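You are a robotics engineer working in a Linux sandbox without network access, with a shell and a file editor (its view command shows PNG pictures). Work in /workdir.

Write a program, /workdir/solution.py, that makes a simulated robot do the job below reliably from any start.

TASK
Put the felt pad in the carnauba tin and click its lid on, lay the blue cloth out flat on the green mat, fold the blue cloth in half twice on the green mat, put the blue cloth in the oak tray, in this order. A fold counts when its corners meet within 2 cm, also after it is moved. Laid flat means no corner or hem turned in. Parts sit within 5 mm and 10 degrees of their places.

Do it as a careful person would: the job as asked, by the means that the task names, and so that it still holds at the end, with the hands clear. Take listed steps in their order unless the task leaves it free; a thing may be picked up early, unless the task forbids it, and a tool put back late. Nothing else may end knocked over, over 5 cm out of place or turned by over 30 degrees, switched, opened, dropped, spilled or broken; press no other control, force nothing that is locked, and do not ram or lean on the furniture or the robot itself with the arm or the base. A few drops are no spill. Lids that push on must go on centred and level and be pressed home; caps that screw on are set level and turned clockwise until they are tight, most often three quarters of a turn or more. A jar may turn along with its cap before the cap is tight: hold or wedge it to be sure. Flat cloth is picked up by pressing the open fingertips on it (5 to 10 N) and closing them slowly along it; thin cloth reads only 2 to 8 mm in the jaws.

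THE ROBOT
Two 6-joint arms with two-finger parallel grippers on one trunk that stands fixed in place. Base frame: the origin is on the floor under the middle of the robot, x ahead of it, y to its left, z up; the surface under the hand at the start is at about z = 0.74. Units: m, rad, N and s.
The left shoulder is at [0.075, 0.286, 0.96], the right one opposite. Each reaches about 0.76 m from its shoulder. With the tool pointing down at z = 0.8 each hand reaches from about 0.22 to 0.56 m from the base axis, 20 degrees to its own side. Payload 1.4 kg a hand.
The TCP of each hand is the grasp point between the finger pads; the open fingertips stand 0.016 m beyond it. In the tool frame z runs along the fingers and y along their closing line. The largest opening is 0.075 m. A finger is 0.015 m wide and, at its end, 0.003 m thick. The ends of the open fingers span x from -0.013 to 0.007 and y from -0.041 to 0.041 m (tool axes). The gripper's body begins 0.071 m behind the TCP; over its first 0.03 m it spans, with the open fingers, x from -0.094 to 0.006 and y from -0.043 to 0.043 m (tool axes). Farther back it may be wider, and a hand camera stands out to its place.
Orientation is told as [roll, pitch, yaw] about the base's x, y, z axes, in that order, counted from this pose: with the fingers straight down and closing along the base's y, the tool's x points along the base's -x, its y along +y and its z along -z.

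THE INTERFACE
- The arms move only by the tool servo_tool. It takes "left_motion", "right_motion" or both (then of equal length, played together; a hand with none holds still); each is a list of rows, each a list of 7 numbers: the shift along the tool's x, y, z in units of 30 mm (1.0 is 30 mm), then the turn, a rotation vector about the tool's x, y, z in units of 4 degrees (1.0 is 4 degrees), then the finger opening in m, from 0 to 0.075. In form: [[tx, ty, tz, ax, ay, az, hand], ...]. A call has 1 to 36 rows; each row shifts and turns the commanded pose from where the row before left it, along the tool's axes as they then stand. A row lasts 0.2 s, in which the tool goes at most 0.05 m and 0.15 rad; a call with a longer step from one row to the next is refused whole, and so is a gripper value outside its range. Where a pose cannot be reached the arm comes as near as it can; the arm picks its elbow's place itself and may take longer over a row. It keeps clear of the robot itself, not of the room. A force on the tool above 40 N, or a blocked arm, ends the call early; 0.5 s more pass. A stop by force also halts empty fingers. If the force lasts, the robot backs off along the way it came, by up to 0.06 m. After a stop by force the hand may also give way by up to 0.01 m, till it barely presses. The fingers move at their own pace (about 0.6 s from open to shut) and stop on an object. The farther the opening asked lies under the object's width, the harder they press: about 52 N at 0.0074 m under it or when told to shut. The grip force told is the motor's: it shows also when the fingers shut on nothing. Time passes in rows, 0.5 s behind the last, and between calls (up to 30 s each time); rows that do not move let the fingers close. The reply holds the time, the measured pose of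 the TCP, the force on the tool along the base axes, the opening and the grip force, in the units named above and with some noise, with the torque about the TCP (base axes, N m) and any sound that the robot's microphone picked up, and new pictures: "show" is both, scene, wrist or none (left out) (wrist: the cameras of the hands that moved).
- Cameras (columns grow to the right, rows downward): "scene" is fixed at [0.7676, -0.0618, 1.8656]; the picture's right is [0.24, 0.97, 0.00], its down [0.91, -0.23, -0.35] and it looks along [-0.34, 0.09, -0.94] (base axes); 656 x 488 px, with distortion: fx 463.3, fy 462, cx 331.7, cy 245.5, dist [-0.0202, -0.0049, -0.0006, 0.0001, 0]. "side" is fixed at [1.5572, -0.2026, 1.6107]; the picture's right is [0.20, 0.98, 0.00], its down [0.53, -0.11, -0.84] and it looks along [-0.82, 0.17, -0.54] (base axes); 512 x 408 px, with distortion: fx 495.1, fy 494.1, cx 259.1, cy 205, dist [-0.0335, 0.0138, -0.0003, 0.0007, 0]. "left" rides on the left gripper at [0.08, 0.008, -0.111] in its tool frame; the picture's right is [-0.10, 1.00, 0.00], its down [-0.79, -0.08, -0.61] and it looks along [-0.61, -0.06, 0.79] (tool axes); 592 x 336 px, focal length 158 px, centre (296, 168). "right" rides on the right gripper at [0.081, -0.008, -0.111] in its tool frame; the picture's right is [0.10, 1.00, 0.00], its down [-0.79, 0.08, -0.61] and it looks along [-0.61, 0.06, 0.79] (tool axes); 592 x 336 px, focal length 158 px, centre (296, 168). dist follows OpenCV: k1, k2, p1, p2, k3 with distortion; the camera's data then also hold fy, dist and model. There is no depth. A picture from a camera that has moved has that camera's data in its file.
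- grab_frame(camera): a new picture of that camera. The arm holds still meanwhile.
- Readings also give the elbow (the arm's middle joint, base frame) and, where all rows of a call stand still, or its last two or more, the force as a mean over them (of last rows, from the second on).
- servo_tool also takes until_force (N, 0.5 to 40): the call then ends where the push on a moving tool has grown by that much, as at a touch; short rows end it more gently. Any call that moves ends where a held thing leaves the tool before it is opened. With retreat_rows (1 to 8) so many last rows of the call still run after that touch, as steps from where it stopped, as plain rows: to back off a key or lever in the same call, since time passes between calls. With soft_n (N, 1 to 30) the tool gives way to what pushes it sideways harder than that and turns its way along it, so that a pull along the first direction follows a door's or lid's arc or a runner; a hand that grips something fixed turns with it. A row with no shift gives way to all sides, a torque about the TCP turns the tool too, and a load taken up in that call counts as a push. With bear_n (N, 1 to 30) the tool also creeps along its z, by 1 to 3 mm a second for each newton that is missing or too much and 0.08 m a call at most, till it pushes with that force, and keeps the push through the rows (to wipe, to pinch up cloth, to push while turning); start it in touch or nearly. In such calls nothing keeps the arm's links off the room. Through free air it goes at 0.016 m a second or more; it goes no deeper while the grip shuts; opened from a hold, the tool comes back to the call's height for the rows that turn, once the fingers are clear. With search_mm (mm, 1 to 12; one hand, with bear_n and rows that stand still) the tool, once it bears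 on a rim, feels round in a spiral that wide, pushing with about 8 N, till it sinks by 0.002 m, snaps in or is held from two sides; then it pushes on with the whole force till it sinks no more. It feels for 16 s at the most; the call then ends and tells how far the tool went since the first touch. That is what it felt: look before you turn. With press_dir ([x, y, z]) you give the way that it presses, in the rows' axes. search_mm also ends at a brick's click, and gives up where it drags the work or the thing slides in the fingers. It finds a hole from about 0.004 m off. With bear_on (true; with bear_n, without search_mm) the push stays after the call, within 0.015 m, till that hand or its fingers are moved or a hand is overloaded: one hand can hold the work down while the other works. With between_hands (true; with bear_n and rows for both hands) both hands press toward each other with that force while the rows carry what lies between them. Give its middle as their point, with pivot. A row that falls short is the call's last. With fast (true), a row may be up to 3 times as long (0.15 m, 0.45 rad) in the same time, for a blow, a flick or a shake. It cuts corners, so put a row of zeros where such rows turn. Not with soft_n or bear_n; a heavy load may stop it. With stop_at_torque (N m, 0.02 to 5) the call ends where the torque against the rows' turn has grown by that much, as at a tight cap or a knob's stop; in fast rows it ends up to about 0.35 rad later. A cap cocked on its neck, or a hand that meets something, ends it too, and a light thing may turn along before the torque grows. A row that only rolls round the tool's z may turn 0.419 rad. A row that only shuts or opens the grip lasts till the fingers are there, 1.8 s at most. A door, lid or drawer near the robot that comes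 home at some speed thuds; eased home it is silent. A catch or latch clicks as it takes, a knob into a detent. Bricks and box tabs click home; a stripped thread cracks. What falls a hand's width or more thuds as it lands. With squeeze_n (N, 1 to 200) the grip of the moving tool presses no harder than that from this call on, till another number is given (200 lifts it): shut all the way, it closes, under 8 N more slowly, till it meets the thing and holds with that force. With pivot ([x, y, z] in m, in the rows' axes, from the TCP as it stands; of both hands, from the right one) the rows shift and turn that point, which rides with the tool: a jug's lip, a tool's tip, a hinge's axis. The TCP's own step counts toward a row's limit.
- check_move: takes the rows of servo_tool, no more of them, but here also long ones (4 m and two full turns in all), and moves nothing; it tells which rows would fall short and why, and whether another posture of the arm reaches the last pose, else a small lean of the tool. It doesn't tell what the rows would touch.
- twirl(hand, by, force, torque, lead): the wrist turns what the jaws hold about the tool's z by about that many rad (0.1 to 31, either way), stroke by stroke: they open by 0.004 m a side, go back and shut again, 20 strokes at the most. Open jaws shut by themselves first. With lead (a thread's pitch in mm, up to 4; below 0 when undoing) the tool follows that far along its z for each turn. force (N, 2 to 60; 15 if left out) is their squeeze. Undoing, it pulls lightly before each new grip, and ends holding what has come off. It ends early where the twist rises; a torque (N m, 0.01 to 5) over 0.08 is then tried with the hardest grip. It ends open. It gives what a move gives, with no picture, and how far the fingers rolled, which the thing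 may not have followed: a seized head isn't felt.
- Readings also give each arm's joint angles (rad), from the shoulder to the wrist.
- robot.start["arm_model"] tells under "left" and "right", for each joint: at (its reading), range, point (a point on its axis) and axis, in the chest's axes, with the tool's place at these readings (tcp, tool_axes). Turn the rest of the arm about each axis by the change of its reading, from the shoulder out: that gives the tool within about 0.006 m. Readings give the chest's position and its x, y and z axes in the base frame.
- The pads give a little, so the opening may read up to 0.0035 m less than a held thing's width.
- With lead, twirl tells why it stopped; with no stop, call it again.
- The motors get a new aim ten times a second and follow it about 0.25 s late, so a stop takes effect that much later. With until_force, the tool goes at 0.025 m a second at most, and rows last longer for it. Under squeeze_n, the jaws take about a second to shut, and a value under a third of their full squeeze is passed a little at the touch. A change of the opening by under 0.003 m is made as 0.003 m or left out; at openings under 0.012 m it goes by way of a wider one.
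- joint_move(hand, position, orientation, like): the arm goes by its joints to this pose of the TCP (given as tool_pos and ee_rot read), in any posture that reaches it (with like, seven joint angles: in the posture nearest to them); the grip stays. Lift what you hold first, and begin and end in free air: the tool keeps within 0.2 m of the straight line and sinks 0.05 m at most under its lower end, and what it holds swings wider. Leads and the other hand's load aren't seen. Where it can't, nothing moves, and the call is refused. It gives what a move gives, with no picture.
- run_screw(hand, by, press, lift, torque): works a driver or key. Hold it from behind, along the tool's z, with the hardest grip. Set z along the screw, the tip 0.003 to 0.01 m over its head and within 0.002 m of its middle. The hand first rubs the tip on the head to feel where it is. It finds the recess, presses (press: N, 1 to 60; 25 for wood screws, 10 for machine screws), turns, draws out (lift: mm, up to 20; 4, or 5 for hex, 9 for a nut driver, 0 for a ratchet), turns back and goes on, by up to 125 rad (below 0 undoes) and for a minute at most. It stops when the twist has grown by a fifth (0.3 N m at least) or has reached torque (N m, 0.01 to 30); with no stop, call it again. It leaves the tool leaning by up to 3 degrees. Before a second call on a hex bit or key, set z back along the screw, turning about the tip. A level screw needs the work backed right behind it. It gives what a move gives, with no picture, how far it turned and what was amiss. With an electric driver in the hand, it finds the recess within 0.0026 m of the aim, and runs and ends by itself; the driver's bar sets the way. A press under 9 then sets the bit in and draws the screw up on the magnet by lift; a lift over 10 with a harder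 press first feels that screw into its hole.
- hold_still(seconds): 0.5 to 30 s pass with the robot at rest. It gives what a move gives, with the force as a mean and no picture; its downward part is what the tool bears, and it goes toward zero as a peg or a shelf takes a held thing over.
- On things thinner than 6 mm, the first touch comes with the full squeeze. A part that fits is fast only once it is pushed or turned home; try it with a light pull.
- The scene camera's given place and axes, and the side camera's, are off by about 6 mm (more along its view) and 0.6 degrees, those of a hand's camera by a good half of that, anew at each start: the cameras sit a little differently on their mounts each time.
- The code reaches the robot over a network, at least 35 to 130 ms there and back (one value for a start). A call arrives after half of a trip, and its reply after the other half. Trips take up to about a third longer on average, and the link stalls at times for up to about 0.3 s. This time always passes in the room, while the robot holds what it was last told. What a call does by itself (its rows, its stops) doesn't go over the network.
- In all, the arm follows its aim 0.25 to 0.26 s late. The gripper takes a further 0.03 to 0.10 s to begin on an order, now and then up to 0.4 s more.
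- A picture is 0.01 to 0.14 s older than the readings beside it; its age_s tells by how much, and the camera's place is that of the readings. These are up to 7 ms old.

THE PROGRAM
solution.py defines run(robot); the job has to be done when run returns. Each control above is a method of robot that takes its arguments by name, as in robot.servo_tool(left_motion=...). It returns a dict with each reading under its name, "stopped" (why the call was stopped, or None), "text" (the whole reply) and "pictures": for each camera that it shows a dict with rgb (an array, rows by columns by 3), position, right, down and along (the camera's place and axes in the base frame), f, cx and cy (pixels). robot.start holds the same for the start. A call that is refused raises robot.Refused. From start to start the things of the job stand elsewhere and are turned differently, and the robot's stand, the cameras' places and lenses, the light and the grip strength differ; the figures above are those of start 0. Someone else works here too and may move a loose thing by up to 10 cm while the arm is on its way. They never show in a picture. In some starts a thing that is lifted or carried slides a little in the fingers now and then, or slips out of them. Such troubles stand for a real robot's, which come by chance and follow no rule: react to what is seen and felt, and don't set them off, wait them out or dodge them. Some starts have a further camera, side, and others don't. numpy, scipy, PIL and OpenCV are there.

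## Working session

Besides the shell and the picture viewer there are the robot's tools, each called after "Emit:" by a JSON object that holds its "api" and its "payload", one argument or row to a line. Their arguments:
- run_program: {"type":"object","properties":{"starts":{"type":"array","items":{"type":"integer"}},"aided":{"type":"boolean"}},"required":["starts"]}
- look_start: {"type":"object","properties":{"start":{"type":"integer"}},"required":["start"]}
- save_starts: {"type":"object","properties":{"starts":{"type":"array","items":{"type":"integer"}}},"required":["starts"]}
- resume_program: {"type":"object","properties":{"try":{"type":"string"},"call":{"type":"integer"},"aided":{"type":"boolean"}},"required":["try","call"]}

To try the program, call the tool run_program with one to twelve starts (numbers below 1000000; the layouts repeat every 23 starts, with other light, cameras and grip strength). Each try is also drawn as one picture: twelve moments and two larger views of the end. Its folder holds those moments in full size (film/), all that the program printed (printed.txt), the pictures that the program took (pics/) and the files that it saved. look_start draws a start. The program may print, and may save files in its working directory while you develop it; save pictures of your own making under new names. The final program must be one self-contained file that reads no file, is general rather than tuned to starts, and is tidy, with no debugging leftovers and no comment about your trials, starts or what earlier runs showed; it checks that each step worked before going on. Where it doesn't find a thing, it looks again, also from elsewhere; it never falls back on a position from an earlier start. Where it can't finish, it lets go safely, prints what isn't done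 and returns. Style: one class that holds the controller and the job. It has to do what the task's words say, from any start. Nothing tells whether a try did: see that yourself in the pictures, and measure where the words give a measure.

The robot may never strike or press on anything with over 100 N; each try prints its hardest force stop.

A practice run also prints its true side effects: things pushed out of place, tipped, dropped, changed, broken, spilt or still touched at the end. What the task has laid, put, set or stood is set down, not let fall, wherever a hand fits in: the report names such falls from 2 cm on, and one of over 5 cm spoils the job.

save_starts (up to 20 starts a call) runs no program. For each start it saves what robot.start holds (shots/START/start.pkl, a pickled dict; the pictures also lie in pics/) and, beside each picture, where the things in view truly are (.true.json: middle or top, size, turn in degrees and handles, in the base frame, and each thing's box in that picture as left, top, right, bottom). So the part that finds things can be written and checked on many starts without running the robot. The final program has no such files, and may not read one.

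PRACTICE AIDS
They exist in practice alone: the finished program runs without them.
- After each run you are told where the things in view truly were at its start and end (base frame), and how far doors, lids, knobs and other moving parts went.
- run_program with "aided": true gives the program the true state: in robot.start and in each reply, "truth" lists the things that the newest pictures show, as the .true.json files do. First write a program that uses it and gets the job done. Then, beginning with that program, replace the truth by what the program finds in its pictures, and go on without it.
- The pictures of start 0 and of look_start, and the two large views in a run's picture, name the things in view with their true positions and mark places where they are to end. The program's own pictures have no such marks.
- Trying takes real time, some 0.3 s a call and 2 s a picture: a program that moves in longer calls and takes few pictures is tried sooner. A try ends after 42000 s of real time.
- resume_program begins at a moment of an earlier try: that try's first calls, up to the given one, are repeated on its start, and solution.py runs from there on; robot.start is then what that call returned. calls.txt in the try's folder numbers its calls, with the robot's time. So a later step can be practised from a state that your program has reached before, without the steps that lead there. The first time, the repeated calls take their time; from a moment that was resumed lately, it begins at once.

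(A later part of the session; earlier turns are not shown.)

```bash
cd /workdir; ls; wc -l src/*.py; cat src/10_head.py src/20_geom.py
```

```text
__pycache__
build.sh
dev
job.py
pics
runs
shots
solution.py
src
src_old_064
start0
view
   59 src/10_head.py
  214 src/20_geom.py
  153 src/30_vision.py
   96 src/40_tray_vision.py
   87 src/42_cloth_vision.py
  230 src/50_ctrl.py
  230 src/60_tray.py
  274 src/70_cloth.py
    3 src/90_tail.py
 1346 total
"""Packs a waxing kit away: pad into the tin, lid on, cloth laid flat, folded twice, into the tray.

The mat's edges tie the scene camera and both arms into one frame, in which all places are told.
A pose is a 4 x 4 matrix with the tool's axes and the point between the fingertips.
"""
from collections import namedtuple
from contextlib import suppress
from itertools import permutations, product

import cv2
import numpy as np
from scipy import ndimage
from scipy.interpolate import interp1d
from scipy.optimize import least_squares
from scipy.spatial.transform import Rotation

# The things of the job (m).
TABLE = 0.74
MAT = 0.44
CLOTH = 0.325
TRAY_FLOOR, LEDGE_TOP, TRAY_TOP = TABLE + 0.008, TABLE + 0.018, TABLE + 0.032
TRAY_INNER, TRAY_WALL, TRAY_OUTER, TRAY_LEDGE = 0.104, 0.109, 0.114, 0.198  # from the middle of its well
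RUN_UP = 0.31  # from the folded cloth to the middle of the well
Round = namedtuple("Round", "name radius height look bite squeeze", defaults=[None, None])
PAD = Round("felt pad", 0.0195, 0.019, "felt", bite=0.0065, squeeze=15)
TIN = Round("tin", 0.025, 0.032, "wax")  # as it stands out of the ledge
LID = Round("lid", 0.028, 0.013, "metal", bite=0.009, squeeze=200)
RIM = LEDGE_TOP + TIN.height
SEAT = LEDGE_TOP + 0.023  # the lower edge of the lid on the tin
WOOD, BLUE = -0.25, 0.28  # against the mat, wood is less blue than the first, the cloth more than the second

# The robot.
SIDE = {"left": 1, "right": -1}
OTHER = {"left": "right", "right": "left"}
OPEN, WIDE_PINCH, PINCH = 0.075, 0.072, 0.038
INSET = 0.02  # from a corner of the cloth to the pinch
ROW_TIME, ROW_SHIFT, ROW_TURN, MOST_ROWS = 0.2, 0.03, np.radians(4), 36
UPPER_ARM, FOREARM, WRIST, ELBOW_SET = 0.264, 0.2522, 0.074, 0.2405
TIP_BEYOND_TCP = 0.016
TIP_FROM_WRIST = np.array([0.0441, 0.0, 0.1664 + TIP_BEYOND_TCP])
HAND_CAMERA = np.array([0.081, 0.0, -0.128])
OPEN_TIPS = np.array([[0.0058, -0.0395, 0.0], [0.0058, 0.0395, 0.0]])  # as the hand's camera sees them
JOINTS_LOW = np.array([-1.4, -1.2, 0.75, -1.45, 0.2, -1.95])
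JOINTS_HIGH = np.array([1.4, 1.9, 2.9, 1.47, 2.95, 1.95])
JOINTS_SPARE = np.array([0.1, 0.1, 0.15, 0.06, 0.1, 0.1])
JOINT_STIFFNESS = np.array([80.0, 80.0, 80.0, 10.0, 10.0, 10.0])  # N m / rad
TILTS = sorted(0.04 * np.arange(-16, 43), key=abs)
FINGERS_DOWN = np.diag([-1.0, 1.0, -1.0])
UP = np.array([0.0, 0.0, 1.0])

# How an arm differs from its readings: joint offsets (6), sag (4), shift and turn of its
# mount (6), shift and turn of its camera (6). What is usual, and the spread about that.
USUAL_ERRORS = np.r_[0, 0.004, 0.009, 0, 0, 0, 0.001, 0, 0.0073, 0.002, 0, 0, 0, 0, -0.018, 0, np.zeros(6)]
ERROR_SPREAD = np.r_[0.006, 0.008, 0.008, 0.06, 0.02, 0.04, 0.0003, 0.0005, 0.001, 0.0015,
                     0.025, 0.02, 0.005, 0.003, 0.004, 0.01, 0.0025, 0.0025, 0.004, 0.006, 0.006, 0.006]

Tip = namedtuple("Tip", "place angle inward yaw", defaults=[None])  # yaw: of the hand, if it matters


# ---------------------------------------------------------------- geometry

def turn(axis, angle):
    """Rotation about the x, y or z axis."""
    i, j = {"x": (1, 2), "y": (2, 0), "z": (0, 1)}[axis]
    matrix = np.eye(3)
    matrix[i, i] = matrix[j, j] = np.cos(angle)
    matrix[j, i], matrix[i, j] = np.sin(angle), -np.sin(angle)
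    return matrix


def pose_of(point, axes):
    pose = np.eye(4)
    pose[:3, :3], pose[:3, 3] = axes, point
    return pose


def nudge(values):
    """The pose made by a shift and a rotation vector."""
    return pose_of(values[:3], cv2.Rodrigues(np.array(values[3:6], float))[0])


def placed(pose, point):
    return pose_of(point, pose[:3, :3])


def shifted(pose, shift):
    return placed(pose, pose[:3, 3] + shift)


def raised(poses, height):
    return {hand: shifted(pose, height * UP) for hand, pose in poses.items()}


def yaw_of(pose):
    """The heading of a tool, counted as if it were swung upright."""
    axes = pose[:3, :3] @ FINGERS_DOWN
    return np.arctan2(axes[1, 0] - axes[0, 1], axes[0, 0] + axes[1, 1])


def carried(pose, points):
    return np.asarray(points) @ pose[:3, :3].T + pose[:3, 3]


def turn_between(first, second):
    return Rotation.from_matrix(first[:3, :3].T @ second[:3, :3]).as_rotvec()


def blend(first, second, part):
    axes = first[:3, :3] @ cv2.Rodrigues(turn_between(first, second) * part)[0]
    return pose_of(first[:3, 3] * (1 - part) + second[:3, 3] * part, axes)


def at_height(points, height):
    points = np.asarray(points, float)[..., :2]
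    return np.concatenate([points, np.full(points.shape[:-1] + (1,), height)], axis=-1)


def length(vectors):
    return np.linalg.norm(vectors, axis=-1)


def unit(vectors):
    return vectors / (length(vectors)[..., None] + 1e-12)


def heading(angle):
    return np.stack([np.cos(angle), np.sin(angle)], axis=-1)


def bearing(vector):
    return np.arctan2(vector[..., 1], vector[..., 0])


def wrapped(angle, period=2 * np.pi):
    return (angle + period / 2) % period - period / 2


def from_frame(frame, points):
    """Points told in a frame (x, y, yaw) on the table, as places on the table."""
    return np.asarray(points) @ turn("z", frame[2])[:2, :2].T + frame[:2]


def into_frame(frame, points):
    return (np.asarray(points)[..., :2] - frame[:2]) @ turn("z", frame[2])[:2, :2]


def rectangle(frame, size):
    """Corners in the order near right, far right, far left, near left (at yaw 0)."""
    return from_frame(frame, np.array([[-1, -1], [1, -1], [1, 1], [-1, 1]]) * np.asarray(size) / 2)


def line_between(poses):
    """The middle, bearing and length of the line from the right hand's pose to the left's."""
    left, right = (poses[hand][:2, 3] for hand in SIDE)
    return (left + right) / 2, bearing(left - right), length(left - right)


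def sides_of(corners):
    return zip(corners, np.roll(corners, -1, axis=0))


def aside(first, second, points):
    """How far points lie to the left of the line from first to second."""
    return (points - first) @ heading(bearing(second - first) + np.pi / 2)


# ---------------------------------------------------------------- arms

def shoulder(hand):
    return np.array([0.06, 0.3 * SIDE[hand], 0.96])


def arm_pose(hand, joints):
    side = SIDE[hand]
    slopes = np.array([joints[1], joints[1] + joints[2] - ELBOW_SET, joints[1:4].sum()])
    links = np.array([UPPER_ARM, FOREARM, WRIST])
    swing = turn("z", -side * joints[0])
    wrist = swing @ [0.02 + links @ np.sin(slopes), 0, links @ np.cos(slopes)]
    axes = (swing @ turn("y", slopes[2] - np.pi) @ turn("x", side * (joints[4] - np.pi / 2))
            @ turn("z", side * joints[5]) @ FINGERS_DOWN)
    return pose_of(shoulder(hand) + wrist + axes @ TIP_FROM_WRIST, axes)


def arm_joints(hand, pose):
    side = SIDE[hand]
    wrist = carried(pose, -TIP_FROM_WRIST) - shoulder(hand)
    swing = bearing(wrist)
    axes = turn("z", -swing) @ pose[:3, :3] @ FINGERS_DOWN
    lean = -np.arctan2(axes[0, 2], axes[2, 2])
    tilt = -np.arcsin(np.clip(axes[1, 2], -1, 1))
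    roll = np.arctan2(axes[1, 0], axes[1, 1])
    out = length(wrist[:2]) - 0.02 - WRIST * np.sin(lean)
    up = wrist[2] + WRIST * np.cos(lean)
    cosine = (out ** 2 + up ** 2 - UPPER_ARM ** 2 - FOREARM ** 2) / (2 * UPPER_ARM * FOREARM)
    bend = np.arccos(np.clip(cosine, -1, 1))
    lift = np.arctan2(out, up) - np.arctan2(FOREARM * np.sin(bend), UPPER_ARM + FOREARM * np.cos(bend))
    elbow = bend + ELBOW_SET
    return np.array([-side * swing, lift, elbow, np.pi - lean - lift - elbow,
                     np.pi / 2 + side * tilt, side * roll])


def reaches(hand, pose):
    joints = arm_joints(hand, pose)
    return bool((joints > JOINTS_LOW).all() and (joints < JOINTS_HIGH).all())


def within_limits(hand, pose):
    joints, low = arm_joints(hand, pose), JOINTS_LOW - JOINTS_SPARE
    drawn_in = max(0, low[2] - joints[2]) * np.array([0, -0.5, 1, -0.5, 0, 0])
    return arm_pose(hand, np.clip(joints + drawn_in, low, JOINTS_HIGH + JOINTS_SPARE))


def has_room(pose):
    """Whether a hand and its camera keep clear of the bench and of the robot's chest."""
    (x, y, z), camera = pose[:3, 3], carried(pose, HAND_CAMERA)
    off_chest = z > 0.9 or min(abs(y), abs(camera[1])) > 0.48 or (x > 0.235 and camera[0] > 0.183)
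    return off_chest and camera[2] > TABLE + 0.03


def true_pose(hand, joints, errors):
    """Where the hand is when its joints read so."""
    wrist_load = 1.3 * np.sin(joints[1:4].sum())
    elbow_load = wrist_load + 5 * np.sin(joints[1] + joints[2] - ELBOW_SET)
    shoulder_load = elbow_load + 8 * np.sin(joints[1])
    sag = [0, errors[6] * shoulder_load, errors[7] * elbow_load,
           errors[8] * wrist_load + errors[9] * np.tanh(10 * wrist_load), 0, 0]
    pose = shifted(arm_pose(hand, joints + errors[:6] + sag), -shoulder(hand))
    return shifted(nudge(errors[10:16]) @ pose, shoulder(hand))


def pushing(hand, pose, force):
    """The aim at which the soft joints bear on the fingertips with this force, and with no other."""
    joints = arm_joints(hand, pose)
    levers = [(arm_pose(hand, joints + 1e-4 * step) - arm_pose(hand, joints))[:3, 3] / 1e-4 for step in np.eye(6)]
    return arm_pose(hand, joints + np.array(levers) @ force / JOINT_STIFFNESS)


def row_between(first, second, opening):
    """The row of servo_tool that leads from one pose to the next."""
    tcp = [0, 0, -TIP_BEYOND_TCP]
    shift = (carried(second, tcp) - carried(first, tcp)) @ first[:3, :3]
    return np.r_[shift / ROW_SHIFT, turn_between(first, second) / ROW_TURN, np.clip(opening, 0, OPEN)].tolist()


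def rows_between(first, second, speed):
    return 1 + int(max(length(second[:3, 3] - first[:3, 3]) / (speed * ROW_TIME),
                       length(turn_between(first, second)) / 0.14))


def calmed(track):
    """A track of (pose, opening) averaged over one swing of the hanging cloth, so that it sets off none."""
    track = track[:1] + track + track[-1:] * 2
    points = ndimage.uniform_filter1d([pose[:3, 3] for pose, _ in track], 5, axis=0, mode="nearest")
    return [(placed(pose, point), opening) for (pose, opening), point in zip(track, points)]


def outward(hand, point):
    return bearing(np.asarray(point)[:2] - shoulder(hand)[:2])


def leaning(point, yaw, lean):
    """Fingertips level with each other, leaning from straight down toward the heading yaw."""
    return pose_of(point, turn("z", yaw) @ turn("y", -lean) @ FINGERS_DOWN)


def turned(pose, angle):
    return pose_of(pose[:3, 3], turn("z", angle) @ pose[:3, :3])


def tilted(pose, toward, angle):
    return pose_of(pose[:3, 3], turn("z", toward) @ turn("y", -angle) @ turn("z", -toward) @ pose[:3, :3])
```

```bash
cd /workdir; cat src/50_ctrl.py
```

```text
# ---------------------------------------------------------------- controller and job

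class Job:
    """Drives both arms and does the job. A step that cannot be finished raises RuntimeError."""

    def __init__(self, robot):
        self.robot = robot
        self.clicked = False
        self.note(robot.start)
        self.aim = dict(self.read)
        self.grips = {}
        self.mount = {}
        self.opening = {hand: OPEN for hand in SIDE}
        self.errors = {hand: USUAL_ERRORS.copy() for hand in SIDE}
        self.scene_error = np.zeros(6)
        self.tint = {}
        self.gripper = {}
        self.scene = self.mat = self.spot = self.tray = self.home = self.entry = self.tin = None

    # ------------------------------------------------------------ moving

    def note(self, reply):
        self.reading, self.read = reply, {}
        self.clicked |= any(sound in str(reply.get("heard")) for sound in ("snap", "click"))
        for hand in SIDE:
            axes = Rotation.from_euler("xyz", reply[hand + "_ee_rot"]).as_matrix() @ FINGERS_DOWN
            self.read[hand] = pose_of(reply[hand + "_tool_pos"] + TIP_BEYOND_TCP * axes[:, 2], axes)

    def corrected(self, hand, read):
        return true_pose(hand, arm_joints(hand, read), self.errors[hand])

    def as_read(self, hand, pose):
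        """What the arm reads when the hand is truly at this pose."""
        read = pose
        for _ in range(3):
            joints = arm_joints(hand, read)
            read = arm_pose(hand, joints) @ np.linalg.inv(true_pose(hand, joints, self.errors[hand])) @ pose
        return read

    def pose(self, hand):
        return self.corrected(hand, self.read[hand])

    def aimed(self, hand):
        return self.corrected(hand, self.aim[hand])

    def tip(self, hand):
        return self.pose(hand)[:3, 3]

    def width(self, hand):
        return self.reading[hand + "_gripper_width"]

    def can_reach(self, hand, pose):
        return has_room(pose) and reaches(hand, self.as_read(hand, pose))

    def reaching(self, hand, point, lean=0.1, yaw=None):
        """A pose with level fingertips that leans as near to the given angle as the arm allows, or None."""
        yaw = outward(hand, point) if yaw is None else yaw
        poses = (leaning(point, yaw, lean + more) for more in TILTS)
        return next((pose for pose in poses if self.can_reach(hand, pose)), None)

    def nearest_to(self, hand, pose):
        """The pose in reach that comes nearest to this one: tilted if need be, else drawn in."""
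        inward = at_height(unit([0.4, 0.3 * SIDE[hand]] - pose[:2, 3]), 0)
        for back, tilt in product(np.arange(0, 0.3, 0.01), TILTS):
            near = tilted(shifted(pose, back * inward), outward(hand, pose[:3, 3]), tilt)
            roll = SIDE[hand] * arm_joints(hand, near)[5]
            near = near @ nudge([0, 0, 0, 0, 0, roll - np.clip(roll, -1.8, 1.8)])
            if reaches(hand, near) and self.can_reach(hand, near):
                return near
        raise RuntimeError("a place lies out of reach")

    def play(self, tracks, **options):
        """Sends each hand's list of (pose as read, opening); tells whether it ran to its end."""
        for first in range(0, len(next(iter(tracks.values()))), MOST_ROWS):
            motions = {}
            for hand, track in tracks.items():
                motions[hand + "_motion"] = []
                for pose, opening in track[first:first + MOST_ROWS]:
                    motions[hand + "_motion"].append(row_between(self.aim[hand], pose, opening))
                    self.aim[hand], self.opening[hand] = pose, opening
            self.note(self.robot.servo_tool(**motions, **options))
            if self.reading["stopped"] or "out of reach" in self.reading["text"]:
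                for hand in tracks:
                    self.aim_here(hand)
                return False
        return True

    def aim_here(self, hand):
        """Makes the hand's present pose its aim, which is unknown after a call that ended early."""
        self.aim[hand] = self.read[hand]
        with suppress(self.robot.Refused):
            self.note(self.robot.joint_move(hand=hand, position=self.reading[hand + "_tool_pos"],
                                            orientation=self.reading[hand + "_ee_rot"],
                                            like=self.reading[hand + "_joint angles"]))

    def move(self, ways, speed=0.22, opening=None, rows=1, rest=0, calm=False, **options):
        """Moves hands together, each straight through its list of poses (None: stay).

        The fingers go to the opening over the first stretch; a stretch has at least so many rows.
        """
        tracks = {hand: [] for hand in ways}
        now = {hand: (self.aim[hand], self.opening[hand]) for hand in ways}
        for stretch in zip(*ways.values()):
            goals = {hand: now[hand][0] if pose is None else within_limits(hand, self.as_read(hand, pose))
                     for hand, pose in zip(ways, stretch)}
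            count = max(rows, *(rows_between(now[hand][0], goal, speed) for hand, goal in goals.items()))
            for hand, goal in goals.items():
                pose, gap = now[hand]
                change = 0 if opening is None else opening - gap
                tracks[hand] += [(blend(pose, goal, row / count), gap + change * row / count)
                                 for row in range(1, count + 1)]
                now[hand] = tracks[hand][-1]
        if calm:
            tracks = {hand: calmed([(self.aim[hand], self.opening[hand])] + track) for hand, track in tracks.items()}
        return self.play({hand: track + track[-1:] * rest for hand, track in tracks.items()}, **options)

    def go(self, hand, *poses, **options):
        return self.move({hand: poses}, **options)

    def settle(self, goals, within=0.0015, tries=3):
        """Works off what friction leaves between free hands and goals near them."""
        for _ in range(tries):
            misses = {hand: goal[:3, 3] - self.tip(hand) for hand, goal in goals.items()}
            misses = {hand: miss for hand, miss in misses.items() if within < length(miss) < 0.03}
            if not misses:
                return
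            self.play({hand: [(shifted(self.aim[hand], 0.85 * miss), self.opening[hand])] * 2
                       for hand, miss in misses.items()})

    def travel(self, goals, height=TABLE + 0.11, **options):
        """Takes hands to their goals, crossing the bench at no less than this height."""
        ways = {}
        for hand, goal in goals.items():
            start = self.aimed(hand)
            joints = np.linspace(arm_joints(hand, start), arm_joints(hand, goal), 4)
            way = [start] + [arm_pose(hand, between) for between in joints[1:-1]] + [goal]
            ways[hand] = [shifted(pose, UP * max(0, height - pose[2, 3])) for pose in way] + [goal]
        return self.move(ways, **options)

    def park(self, *hands):
        """Opens the hands and swings them out to the sides, clear of the scene camera's view."""
        goals = {hand: self.reaching(hand, [0.18, 0.55 * SIDE[hand], 0.98]) for hand in hands or SIDE}
        goals = {hand: goal for hand, goal in goals.items() if length(goal[:3, 3] - self.tip(hand)) > 0.03}
        if goals:
            self.travel(goals, opening=OPEN)

    # ------------------------------------------------------------ looking

    def look(self, camera):
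        picture = self.robot.grab_frame(camera=camera)["pictures"][camera]
        rgb = np.asarray(picture["rgb"], np.float32)
        dist = picture.get("dist")
        view = {"rgb": rgb, "grey": rgb.mean(axis=2), "pose": camera_pose(picture),
                "focal": np.array([picture["f"], picture.get("fy") or picture["f"]]),
                "centre": np.array([picture["cx"], picture["cy"]]),
                "dist": np.zeros(5) if dist is None else np.array(dist, float),
                "blind": self.gripper.get(camera, np.zeros(rgb.shape[:2], bool))}
        if camera in SIDE:
            mount = self.mount.setdefault(camera, np.linalg.inv(self.read[camera]) @ view["pose"])
            self.read[camera] = view["pose"] @ np.linalg.inv(mount)  # a hand may creep on after a call
            view["joints"] = arm_joints(camera, self.read[camera])
            view["pose"] = self.pose(camera) @ mount @ nudge(self.errors[camera][16:])
        else:
            view["pose"] = view["pose"] @ nudge(self.scene_error)
        if self.tint.get(camera) is None:
            self.tint[camera] = mat_tint(view, self.mat)
        tint = self.tint[camera]
        view["colour"] = chroma(rgb) - ((-0.15, -0.22) if tint is None else tint)
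        view["blue"] = view["colour"][..., 1] - view["colour"][..., 0]
        return view

    def calibrate(self):
        """Finds the mat, then fits the scene camera and both arms to its edges."""
        for hand in SIDE:
            self.look(hand)
        self.park()
        for _ in range(3):
            self.tint.clear()
            view = self.look("scene")
            self.mat = find_mat(view)
            if self.mat is not None:
                break
        else:
            raise RuntimeError("the green mat was not found")
        self.fit_scene_camera(view)
        views = {hand: [] for hand in SIDE}
        for ahead, aside, height, twist, lean in ((-0.08, 0.32, 0.15, -0.7, 0.0), (0.1, 0.22, 0.16, -0.3, 0.3),
                                                  (0.0, 0.15, 0.2, 0.8, 0.2), (-0.1, 0.15, 0.16, 0.2, -0.1),
                                                  (-0.1, 0.2, 0.13, -0.1, 0.6)):
            goals = {}
            for hand, side in SIDE.items():
                point = at_height(from_frame(self.mat, [ahead, aside * side]), TABLE + height)
                goals[hand] = self.nearest_to(hand, leaning(point, outward(hand, point) + twist * side, lean))
            self.travel(goals, rest=1)
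            for hand in SIDE:
                views[hand].append(self.look(hand))
        for hand in SIDE:
            self.fit_arm(hand, views[hand])

    def fit_scene_camera(self, view):
        rays = sight_lines(view, mat_edge(view))
        spread = np.array([0.006, 0.006, 0.012, 0.01, 0.01, 0.01])

        def misfit(error):
            pixels = off_mat_edge(view["pose"] @ nudge(error * spread), rays, self.mat) * view["focal"][0]
            return np.r_[2 * pixels, error]

        self.scene_error = spread * least_squares(misfit, np.zeros(6), loss="soft_l1").x

    def fit_arm(self, hand, views):
        mount = self.mount[hand]
        self.gripper[hand], tips = gripper_shape(views, project({**views[0], "pose": mount}, OPEN_TIPS))
        sightings = [(view["joints"], sight_lines(view, mat_edge(view))) for view in views]

        def misfit(scaled, tolerance):
            errors = USUAL_ERRORS + ERROR_SPREAD * scaled
            camera = mount @ nudge(errors[16:])
            pixels = views[0]["focal"][0] * np.concatenate(
                [off_mat_edge(true_pose(hand, joints, errors) @ camera, rays, self.mat)
                 for joints, rays in sightings])
            off_tips = project({**views[0], "pose": camera}, OPEN_TIPS) - tips
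            return np.r_[scaled, 3 * off_tips.ravel(), 0.6 * tolerance * np.arctan(pixels / tolerance)]

        scaled = np.zeros(len(USUAL_ERRORS))
        for tolerance in (15, 4, 1.5):
            fit = least_squares(misfit, scaled, args=(tolerance,), ftol=1e-3, max_nfev=15)
            scaled = fit.x
        self.errors[hand] = USUAL_ERRORS + ERROR_SPREAD * scaled
        return np.median(abs(fit.fun[len(scaled):])) / 0.6
```

```bash
cd /workdir; cat src/70_cloth.py src/90_tail.py
```

```text
    # ------------------------------------------------------------ handling cloth

    def see_cloth(self):
        self.park()
        self.scene = self.look("scene")
        return cloth_outline(self.scene, self.mat)

    def sweep(self, *stations, **options):
        """Takes hands through stations, each of which gives every hand's pose."""
        return self.move({hand: [station[hand] for station in stations] for hand in stations[0]}, **options)

    def grip_at(self, hand, tip, inset=INSET, lean=0.1):
        """The pose on the bench that closes as nearly across a tip of the cloth as the arm allows, or None."""
        point = at_height(tip.place + inset * tip.inward, TABLE)
        facing = outward(hand, point)
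        twist = wrapped(bearing(tip.inward) - facing, np.pi) if tip.yaw is None else wrapped(tip.yaw - facing)
        for share in np.linspace(1, 0, 21):
            pose = self.reaching(hand, point, lean, facing + share * twist)
            if pose is not None:
                return pose
        return None

    def arms_clear(self, goals):
        motions = {hand + "_motion": [row_between(self.aim[hand], self.as_read(hand, pose), PINCH)]
                   for hand, pose in goals.items()}
        return "other arm" not in self.robot.check_move(**motions)["text"]

    def hover(self, grips, opening):
        """Brings the hands, from outside, to just above their grips; tells whether they got there."""
        middle = np.mean([pose[:3, 3] for pose in grips.values()], axis=0)
        apart = {hand: shifted(pose, 0.05 * UP + (0.12 - min(length(pose[:3, 3] - middle), 0.12))
                               * unit(pose[:3, 3] - middle)) for hand, pose in grips.items()}
        there = all(length(self.tip(hand) - pose[:3, 3]) < 0.04 for hand, pose in grips.items())
        if not (there or self.travel(apart, opening=opening, height=TABLE + 0.08)):
            return False
        self.sweep(raised(grips, 0.019), opening=opening)
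        self.settle(raised(grips, 0.016), within=0.002, tries=2)
        self.grips.update(grips)
        return True

    def shut_slowly(self, *hands):
        self.sweep(dict.fromkeys(hands), opening=0.0, rows=int(self.opening[hands[0]] / 0.0059), squeeze_n=200)

    def nip(self, grips, lift=0.02):
        """Presses the open fingers on the cloth, closes them along it and lifts the tuck."""
        down = raised(grips, -0.001)
        self.sweep(down, {hand: pushing(hand, pose, -self.force * UP) for hand, pose in down.items()}, rows=2)
        self.shut_slowly(*grips)
        self.sweep(down, raised(grips, lift), rows=2)

    force = 4

    def pinch(self, tips, inset=INSET, opening=PINCH, lean=0.1):
        """Pinches the cloth up at each hand's tip, deeper and wider where that fails; tells whether all hold."""
        for more in (0.0, 0.005, 0.012):
            grips = {hand: self.grip_at(hand, tip, inset + more, lean) for hand, tip in tips.items()
                     if not (more and self.holding(hand))}
            if not grips or any(pose is None for pose in grips.values()):
                break
            if self.hover(grips, min(opening + 2 * more, WIDE_PINCH)):
                self.nip(grips)
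        return self.holding(*tips)

    def holding(self, *hands):
        return all(0.0008 < self.width(hand) < 0.025 for hand in hands)

    def let_go(self, *hands, opening=PINCH):
        self.sweep(dict.fromkeys(hands), opening=opening)
        self.withdraw(*hands)

    def withdraw(self, *hands):
        self.sweep({hand: shifted(self.aimed(hand), 0.02 * UP - 0.03 * self.aimed(hand)[:3, 2]) for hand in hands},
                   speed=0.12)

    def carry(self, stations, speed=0.2):
        """Takes hands smoothly through stations, as nearly as they reach; tells whether all still hold."""
        steps = []
        for first, second in zip([{hand: self.aimed(hand) for hand in stations[0]}] + stations, stations):
            count = max(rows_between(first[hand], second[hand], 0.95 * speed) for hand in first)
            steps += [{hand: self.nearest_to(hand, blend(first[hand], second[hand], (row + 1) / count))
                       for hand in first} for row in range(count)]
        return self.sweep(*steps, speed=speed, calm=True) and self.holding(*stations[0])

    def lined_up(self, middle, angle, gap, height, tilt=0.0):
        """A station for both hands on such a line, set against it as at the pinch, then tilted about it."""
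        change = angle - line_between(self.grips)[1]
        return {hand: placed(tilted(turned(self.grips[hand], change), angle - np.pi / 2, tilt),
                             at_height(middle + side * gap / 2 * heading(angle), TABLE + height))
                for hand, side in SIDE.items()}

    def hoist(self, middle, gap, height):
        """Lifts what both hands hold until it hangs, and brings them abreast."""
        first_middle, first_angle, _ = line_between(self.grips)
        return self.carry([self.lined_up(first_middle + moved * (middle - first_middle),
                                         first_angle + swung * (np.pi / 2 - first_angle), gap, height)
                           for moved, swung in ((0.4, 0.0), (0.7, 0.5), (1.0, 1.0))])

    def stretch(self):
        """Draws the hands apart until the cloth between them is taut; tells how far apart that is."""
        for _ in range(10):
            self.sweep({hand: shifted(self.aimed(hand), [0, 0.015 * side, 0]) for hand, side in SIDE.items()}, rows=2)
            gap = self.tip("left")[1] - self.tip("right")[1]
            if self.aimed("left")[1, 3] - self.aimed("right")[1, 3] - gap > 0.014 or not self.holding(*SIDE):
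                break
        return gap

    def hang_out(self, tip, inset=INSET, opening=PINCH):
        """Lifts the cloth by one tip and draws it out on the bench, so that its farthest corner trails."""
        x, y = self.spot[0] - 0.02, max(self.mat[1] - 0.09, -0.15)
        if self.pinch({"left": tip}, inset, opening):
            way = [(max(y, tip.place[1] - 0.2), 0.47), (y, 0.47), (y + 0.08, 0.4), (y + 0.4, 0.06), (y + 0.48, 0.01)]
            self.carry([{"left": leaning([x, across, TABLE + height], -0.6, 0.1)} for across, height in way])
        self.let_go("left")

    def lay_out(self, tips, middle, trail):
        """Lifts the cloth by two tips, stretches it and lays it down about the middle, trailing along x so."""
        end = middle - trail * (CLOTH / 2 - 0.016)
        way = [(np.clip(end + rest * trail, [0.25, -1], [0.72, 1]), height) for rest, height in laying(0.9 * CLOTH)]
        if self.pinch(tips):
            gap = line_between(self.grips)[2] - 0.035
            if self.hoist(way[0][0], gap, way[0][1]):
                gap = self.stretch() - 0.006
            self.carry([self.lined_up(place, np.pi / 2, gap, height) for place, height in way], 0.16)
        self.let_go(*SIDE)

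    def best_pair(self, outline, released):
        """The two tips most like neighbouring corners that the hands can take, and how unlike they are."""
        def flaws(left, right):
            bulge = aside(left.place, right.place, outline)
            return (abs(length(left.place - right.place) - CLOTH) + min(bulge.max(), -bulge.min())
                    + 0.01 * (bulge.mean() < 0)
                    + sum(0.04 * abs(tip.angle - np.pi / 2)
                          + 0.03 * any(length(tip.place - place) < 0.06 for place in released)
                          for tip in (left, right)))

        for left, right in sorted(permutations(tips_of(outline), 2), key=lambda pair: flaws(*pair)):
            hem = left.place - right.place
            if abs(bearing(hem) - np.pi / 2) < 1.1 and 0.18 < length(hem) < 1.12 * CLOTH:
                grips = {"left": self.grip_at("left", left), "right": self.grip_at("right", right)}
                if all(pose is not None for pose in grips.values()) and self.arms_clear(grips):
                    return {"left": left, "right": right}, flaws(left, right)
        return None, np.inf

    def smooth(self, corners, left=3, right=0):
        """Presses on the two near corners and strokes them outward."""
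        tips = {"left": corner_tip(corners, left), "right": corner_tip(corners, right)}
        grips = {hand: self.grip_at(hand, tip) for hand, tip in tips.items()}
        if all(pose is not None for pose in grips.values()) and self.travel(raised(grips, 0.02), opening=0.0):
            self.settle(raised(grips, 0.02), within=0.003, tries=1)
            out = {hand: at_height(-tip.inward, 0) for hand, tip in tips.items()}
            self.sweep(grips, {hand: pushing(hand, pose, -4 * UP) for hand, pose in grips.items()},
                       {hand: pushing(hand, shifted(pose, 0.015 * out[hand]), 2 * out[hand] - 4 * UP)
                        for hand, pose in grips.items()}, rows=3)
            self.sweep(raised({hand: self.pose(hand) for hand in SIDE}, 0.04))

    def flatten(self):
        """Lays the cloth out again and again, by the best corners that show, until it lies flat on the mat."""
        outline, released, tries = self.see_cloth(), [], 0
        for attempt in range(16):
            pair, flaws = self.best_pair(outline, released)
            if flaws > 0.2 or tries == 5 or (attempt == 0 and spread_of(outline) < 0.55):
                tips = [tip for tip in tips_of(outline) if self.grip_at("left", tip) is not None]
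                self.hang_out(max(tips, key=lambda tip: length(tip.place - outline.mean(axis=0))))
                outline, released, tries = self.see_cloth(), [], 0
                continue
            side = np.sign(aside(pair["left"].place, pair["right"].place, outline).mean())
            last = side > 0 and flaws < 0.1 and spread_of(outline) > 0.55
            print("LAY", round(flaws, 3), side, last)
            self.lay_out(pair, self.spot if last else np.array([self.spot[0], max(0, self.mat[1] + 0.08)]), np.array([side, 0]))
            released, tries = [self.tip(hand)[:2] for hand in SIDE], tries + 1
            outline = self.see_cloth()
            if last and misshape(outline, (CLOTH, CLOTH)) < 0.016:
                self.smooth(four_corners(outline)[0])
                outline = self.see_cloth()
                if misshape(outline, (CLOTH, CLOTH)) < 0.009:
                    return four_corners(outline)[0]
            elif misshape(outline, (CLOTH, CLOTH)) < 0.016:
                released = []
        raise RuntimeError("the cloth would not lie flat")

    def lay_halves(self, middle):
        """Lifts the fold line, so that the halves hang together, and lays them down about the middle."""
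        way = [(middle + [rest - CLOTH / 4 + 0.02, 0], max(height, 0.012)) for rest, height in laying(CLOTH / 2 - 0.01)]
        if self.holding(*SIDE):
            gap = line_between(self.grips)[2]
            self.mark("two")
            self.hoist(way[0][0], gap, way[0][1])
            self.mark("hang")
            self.carry([self.lined_up(place, np.pi / 2, gap, height, 0.7) for place, height in way], 0.12)
        self.let_go(*SIDE, opening=0.024)

    def mark(self, tag):
        pass

    def fold_once(self, corners):
        self.pinch(halving_line(self.scene, corners), 0.012, WIDE_PINCH)
        self.lay_halves(np.array([max(0.44, self.mat[0] - 0.11), self.spot[1]]))

    def fold_again(self, corners, lift=0.05, inset=(0.028, 0.008), clasp=0.004):
        """Raises the middle of the first fold into a tent, so that the other hand can take both hems."""
        tips = halving_line(self.scene, corners)
        grips = {hand: self.grip_at(hand, tips[hand], inset, 0.45) for hand, inset in zip(SIDE, inset)}
        if all(pose is not None for pose in grips.values()) and self.hover(grips, WIDE_PINCH):
            self.mark("over")
            if lift:
                self.nip({"right": grips["right"]}, lift)
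                self.mark("one")
                self.go("left", shifted(grips["left"], clasp * UP), rows=2)
                self.shut_slowly("left")
            else:
                self.nip(grips)
            self.sweep(raised(grips, 0.025), rows=2)
        self.lay_halves(np.array([max(0.44, self.mat[0] - 0.11), corners[:, 1].mean()]))

    def swivel(self, corners, goal):
        """Presses on two opposite corners of the halved cloth and turns it on the mat, till its fold lies on the right."""
        middle, angle = corners.mean(axis=0), np.pi / 2 - bearing(corners[1:3].mean(axis=0) - corners.mean(axis=0))
        tips = {"left": corner_tip(corners, 2), "right": corner_tip(corners, 0)}
        stations, pressed = [], []
        for part in np.linspace(0, 1, 21):
            frame = np.r_[middle + part * (goal - middle), part * angle]
            points = {hand: from_frame(frame, tip.place + 0.045 * tip.inward - middle) for hand, tip in tips.items()}
            stations.append({hand: self.nearest_to(hand, leaning(at_height(point, TABLE + 0.003),
                                                                 frame[2] - 0.8 - 0.5 * SIDE[hand], 0.0))
                             for hand, point in points.items()})
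            pressed.append({hand: pushing(hand, pose, at_height(unit(points[hand] - frame[:2]), -6))
                            for hand, pose in stations[-1].items()})
        self.travel(raised(stations[0], 0.025), opening=0.0)
        self.sweep(stations[0], pressed[0], rows=2)
        self.sweep(*pressed, speed=0.1)
        self.sweep(stations[-1], raised(stations[-1], 0.04))
        self.park("left")

    def steer(self, places, angle):
        """Presses the open fingers on the folded cloth and slides it through the places, turning it on the first leg."""
        places = np.concatenate([np.linspace(first, second, 16) for first, second in zip(places, places[1:])])
        yaw = (outward("right", places[0]) + outward("right", places[-1]) - angle) / 2
        poses = [self.reaching("right", at_height(place, level_at(self.tray, place) + 0.006),
                               yaw=yaw + angle * min(step / 15, 1)) for step, place in enumerate(places)]
        if all(pose is not None for pose in poses) and self.travel({"right": shifted(poses[0], 0.025 * UP)}, opening=OPEN):
            self.go("right", poses[0], pushing("right", poses[0], -4 * UP), rows=2)
            self.go("right", *(pushing("right", pose, -4 * UP) for pose in poses), speed=0.1, rest=1)
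            self.go("right", shifted(self.pose("right"), 0.04 * UP))

    def tow(self, corners, inset=0.02, opening=0.042, high=0.044, twist=np.pi / 2):
        """Draws the folded cloth by its closed corner, low over a corner of the tray, into the well."""
        tip = corner_tip(corners, 0)
        facing = outward("right", (tip.place + self.tray[:2]) / 2)
        tip = tip._replace(yaw=facing + wrapped(bearing(tip.inward) + twist - facing, np.pi))
        if self.pinch({"right": tip}, inset, opening, 0.0):
            grip, back = self.grips["right"], heading(self.tray[2] + self.entry)
            way = [(grip[:2, 3] - 0.015 * back, high), (self.tray[:2] + 0.05 * back, high),
                   (self.tray[:2] - 0.03 * back, 0.035), (self.tray[:2] - 0.085 * back, 0.018)]
            self.mark("towed")
            self.carry([{"right": placed(grip, at_height(place, TABLE + height))} for place, height in way], 0.08)
            self.mark("towed")
        self.let_go("right", opening=0.024)

    def see_square(self, closed):
        """Corners of the folded cloth, beginning with the closed one, which lies at about this bearing."""
        corners = four_corners(self.see_cloth())[0]
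        return np.roll(corners, -np.argmax(corners @ heading(closed)), axis=0)

    def line_up(self, corners):
        way = self.tray[2] + self.entry
        start = self.tray[:2] + RUN_UP * heading(way)
        for _ in range(3):
            middle, angle = corners.mean(axis=0), wrapped(way - bearing(corners[2] - corners[0]))
            if abs(angle) < 0.08 and length(middle - start) < 0.015:
                break
            self.steer([middle, [start[0], max(middle[1], start[1])], start], angle)
            corners = self.see_square(way + np.pi)
        return corners


def run(robot):
    Job(robot).run()
```

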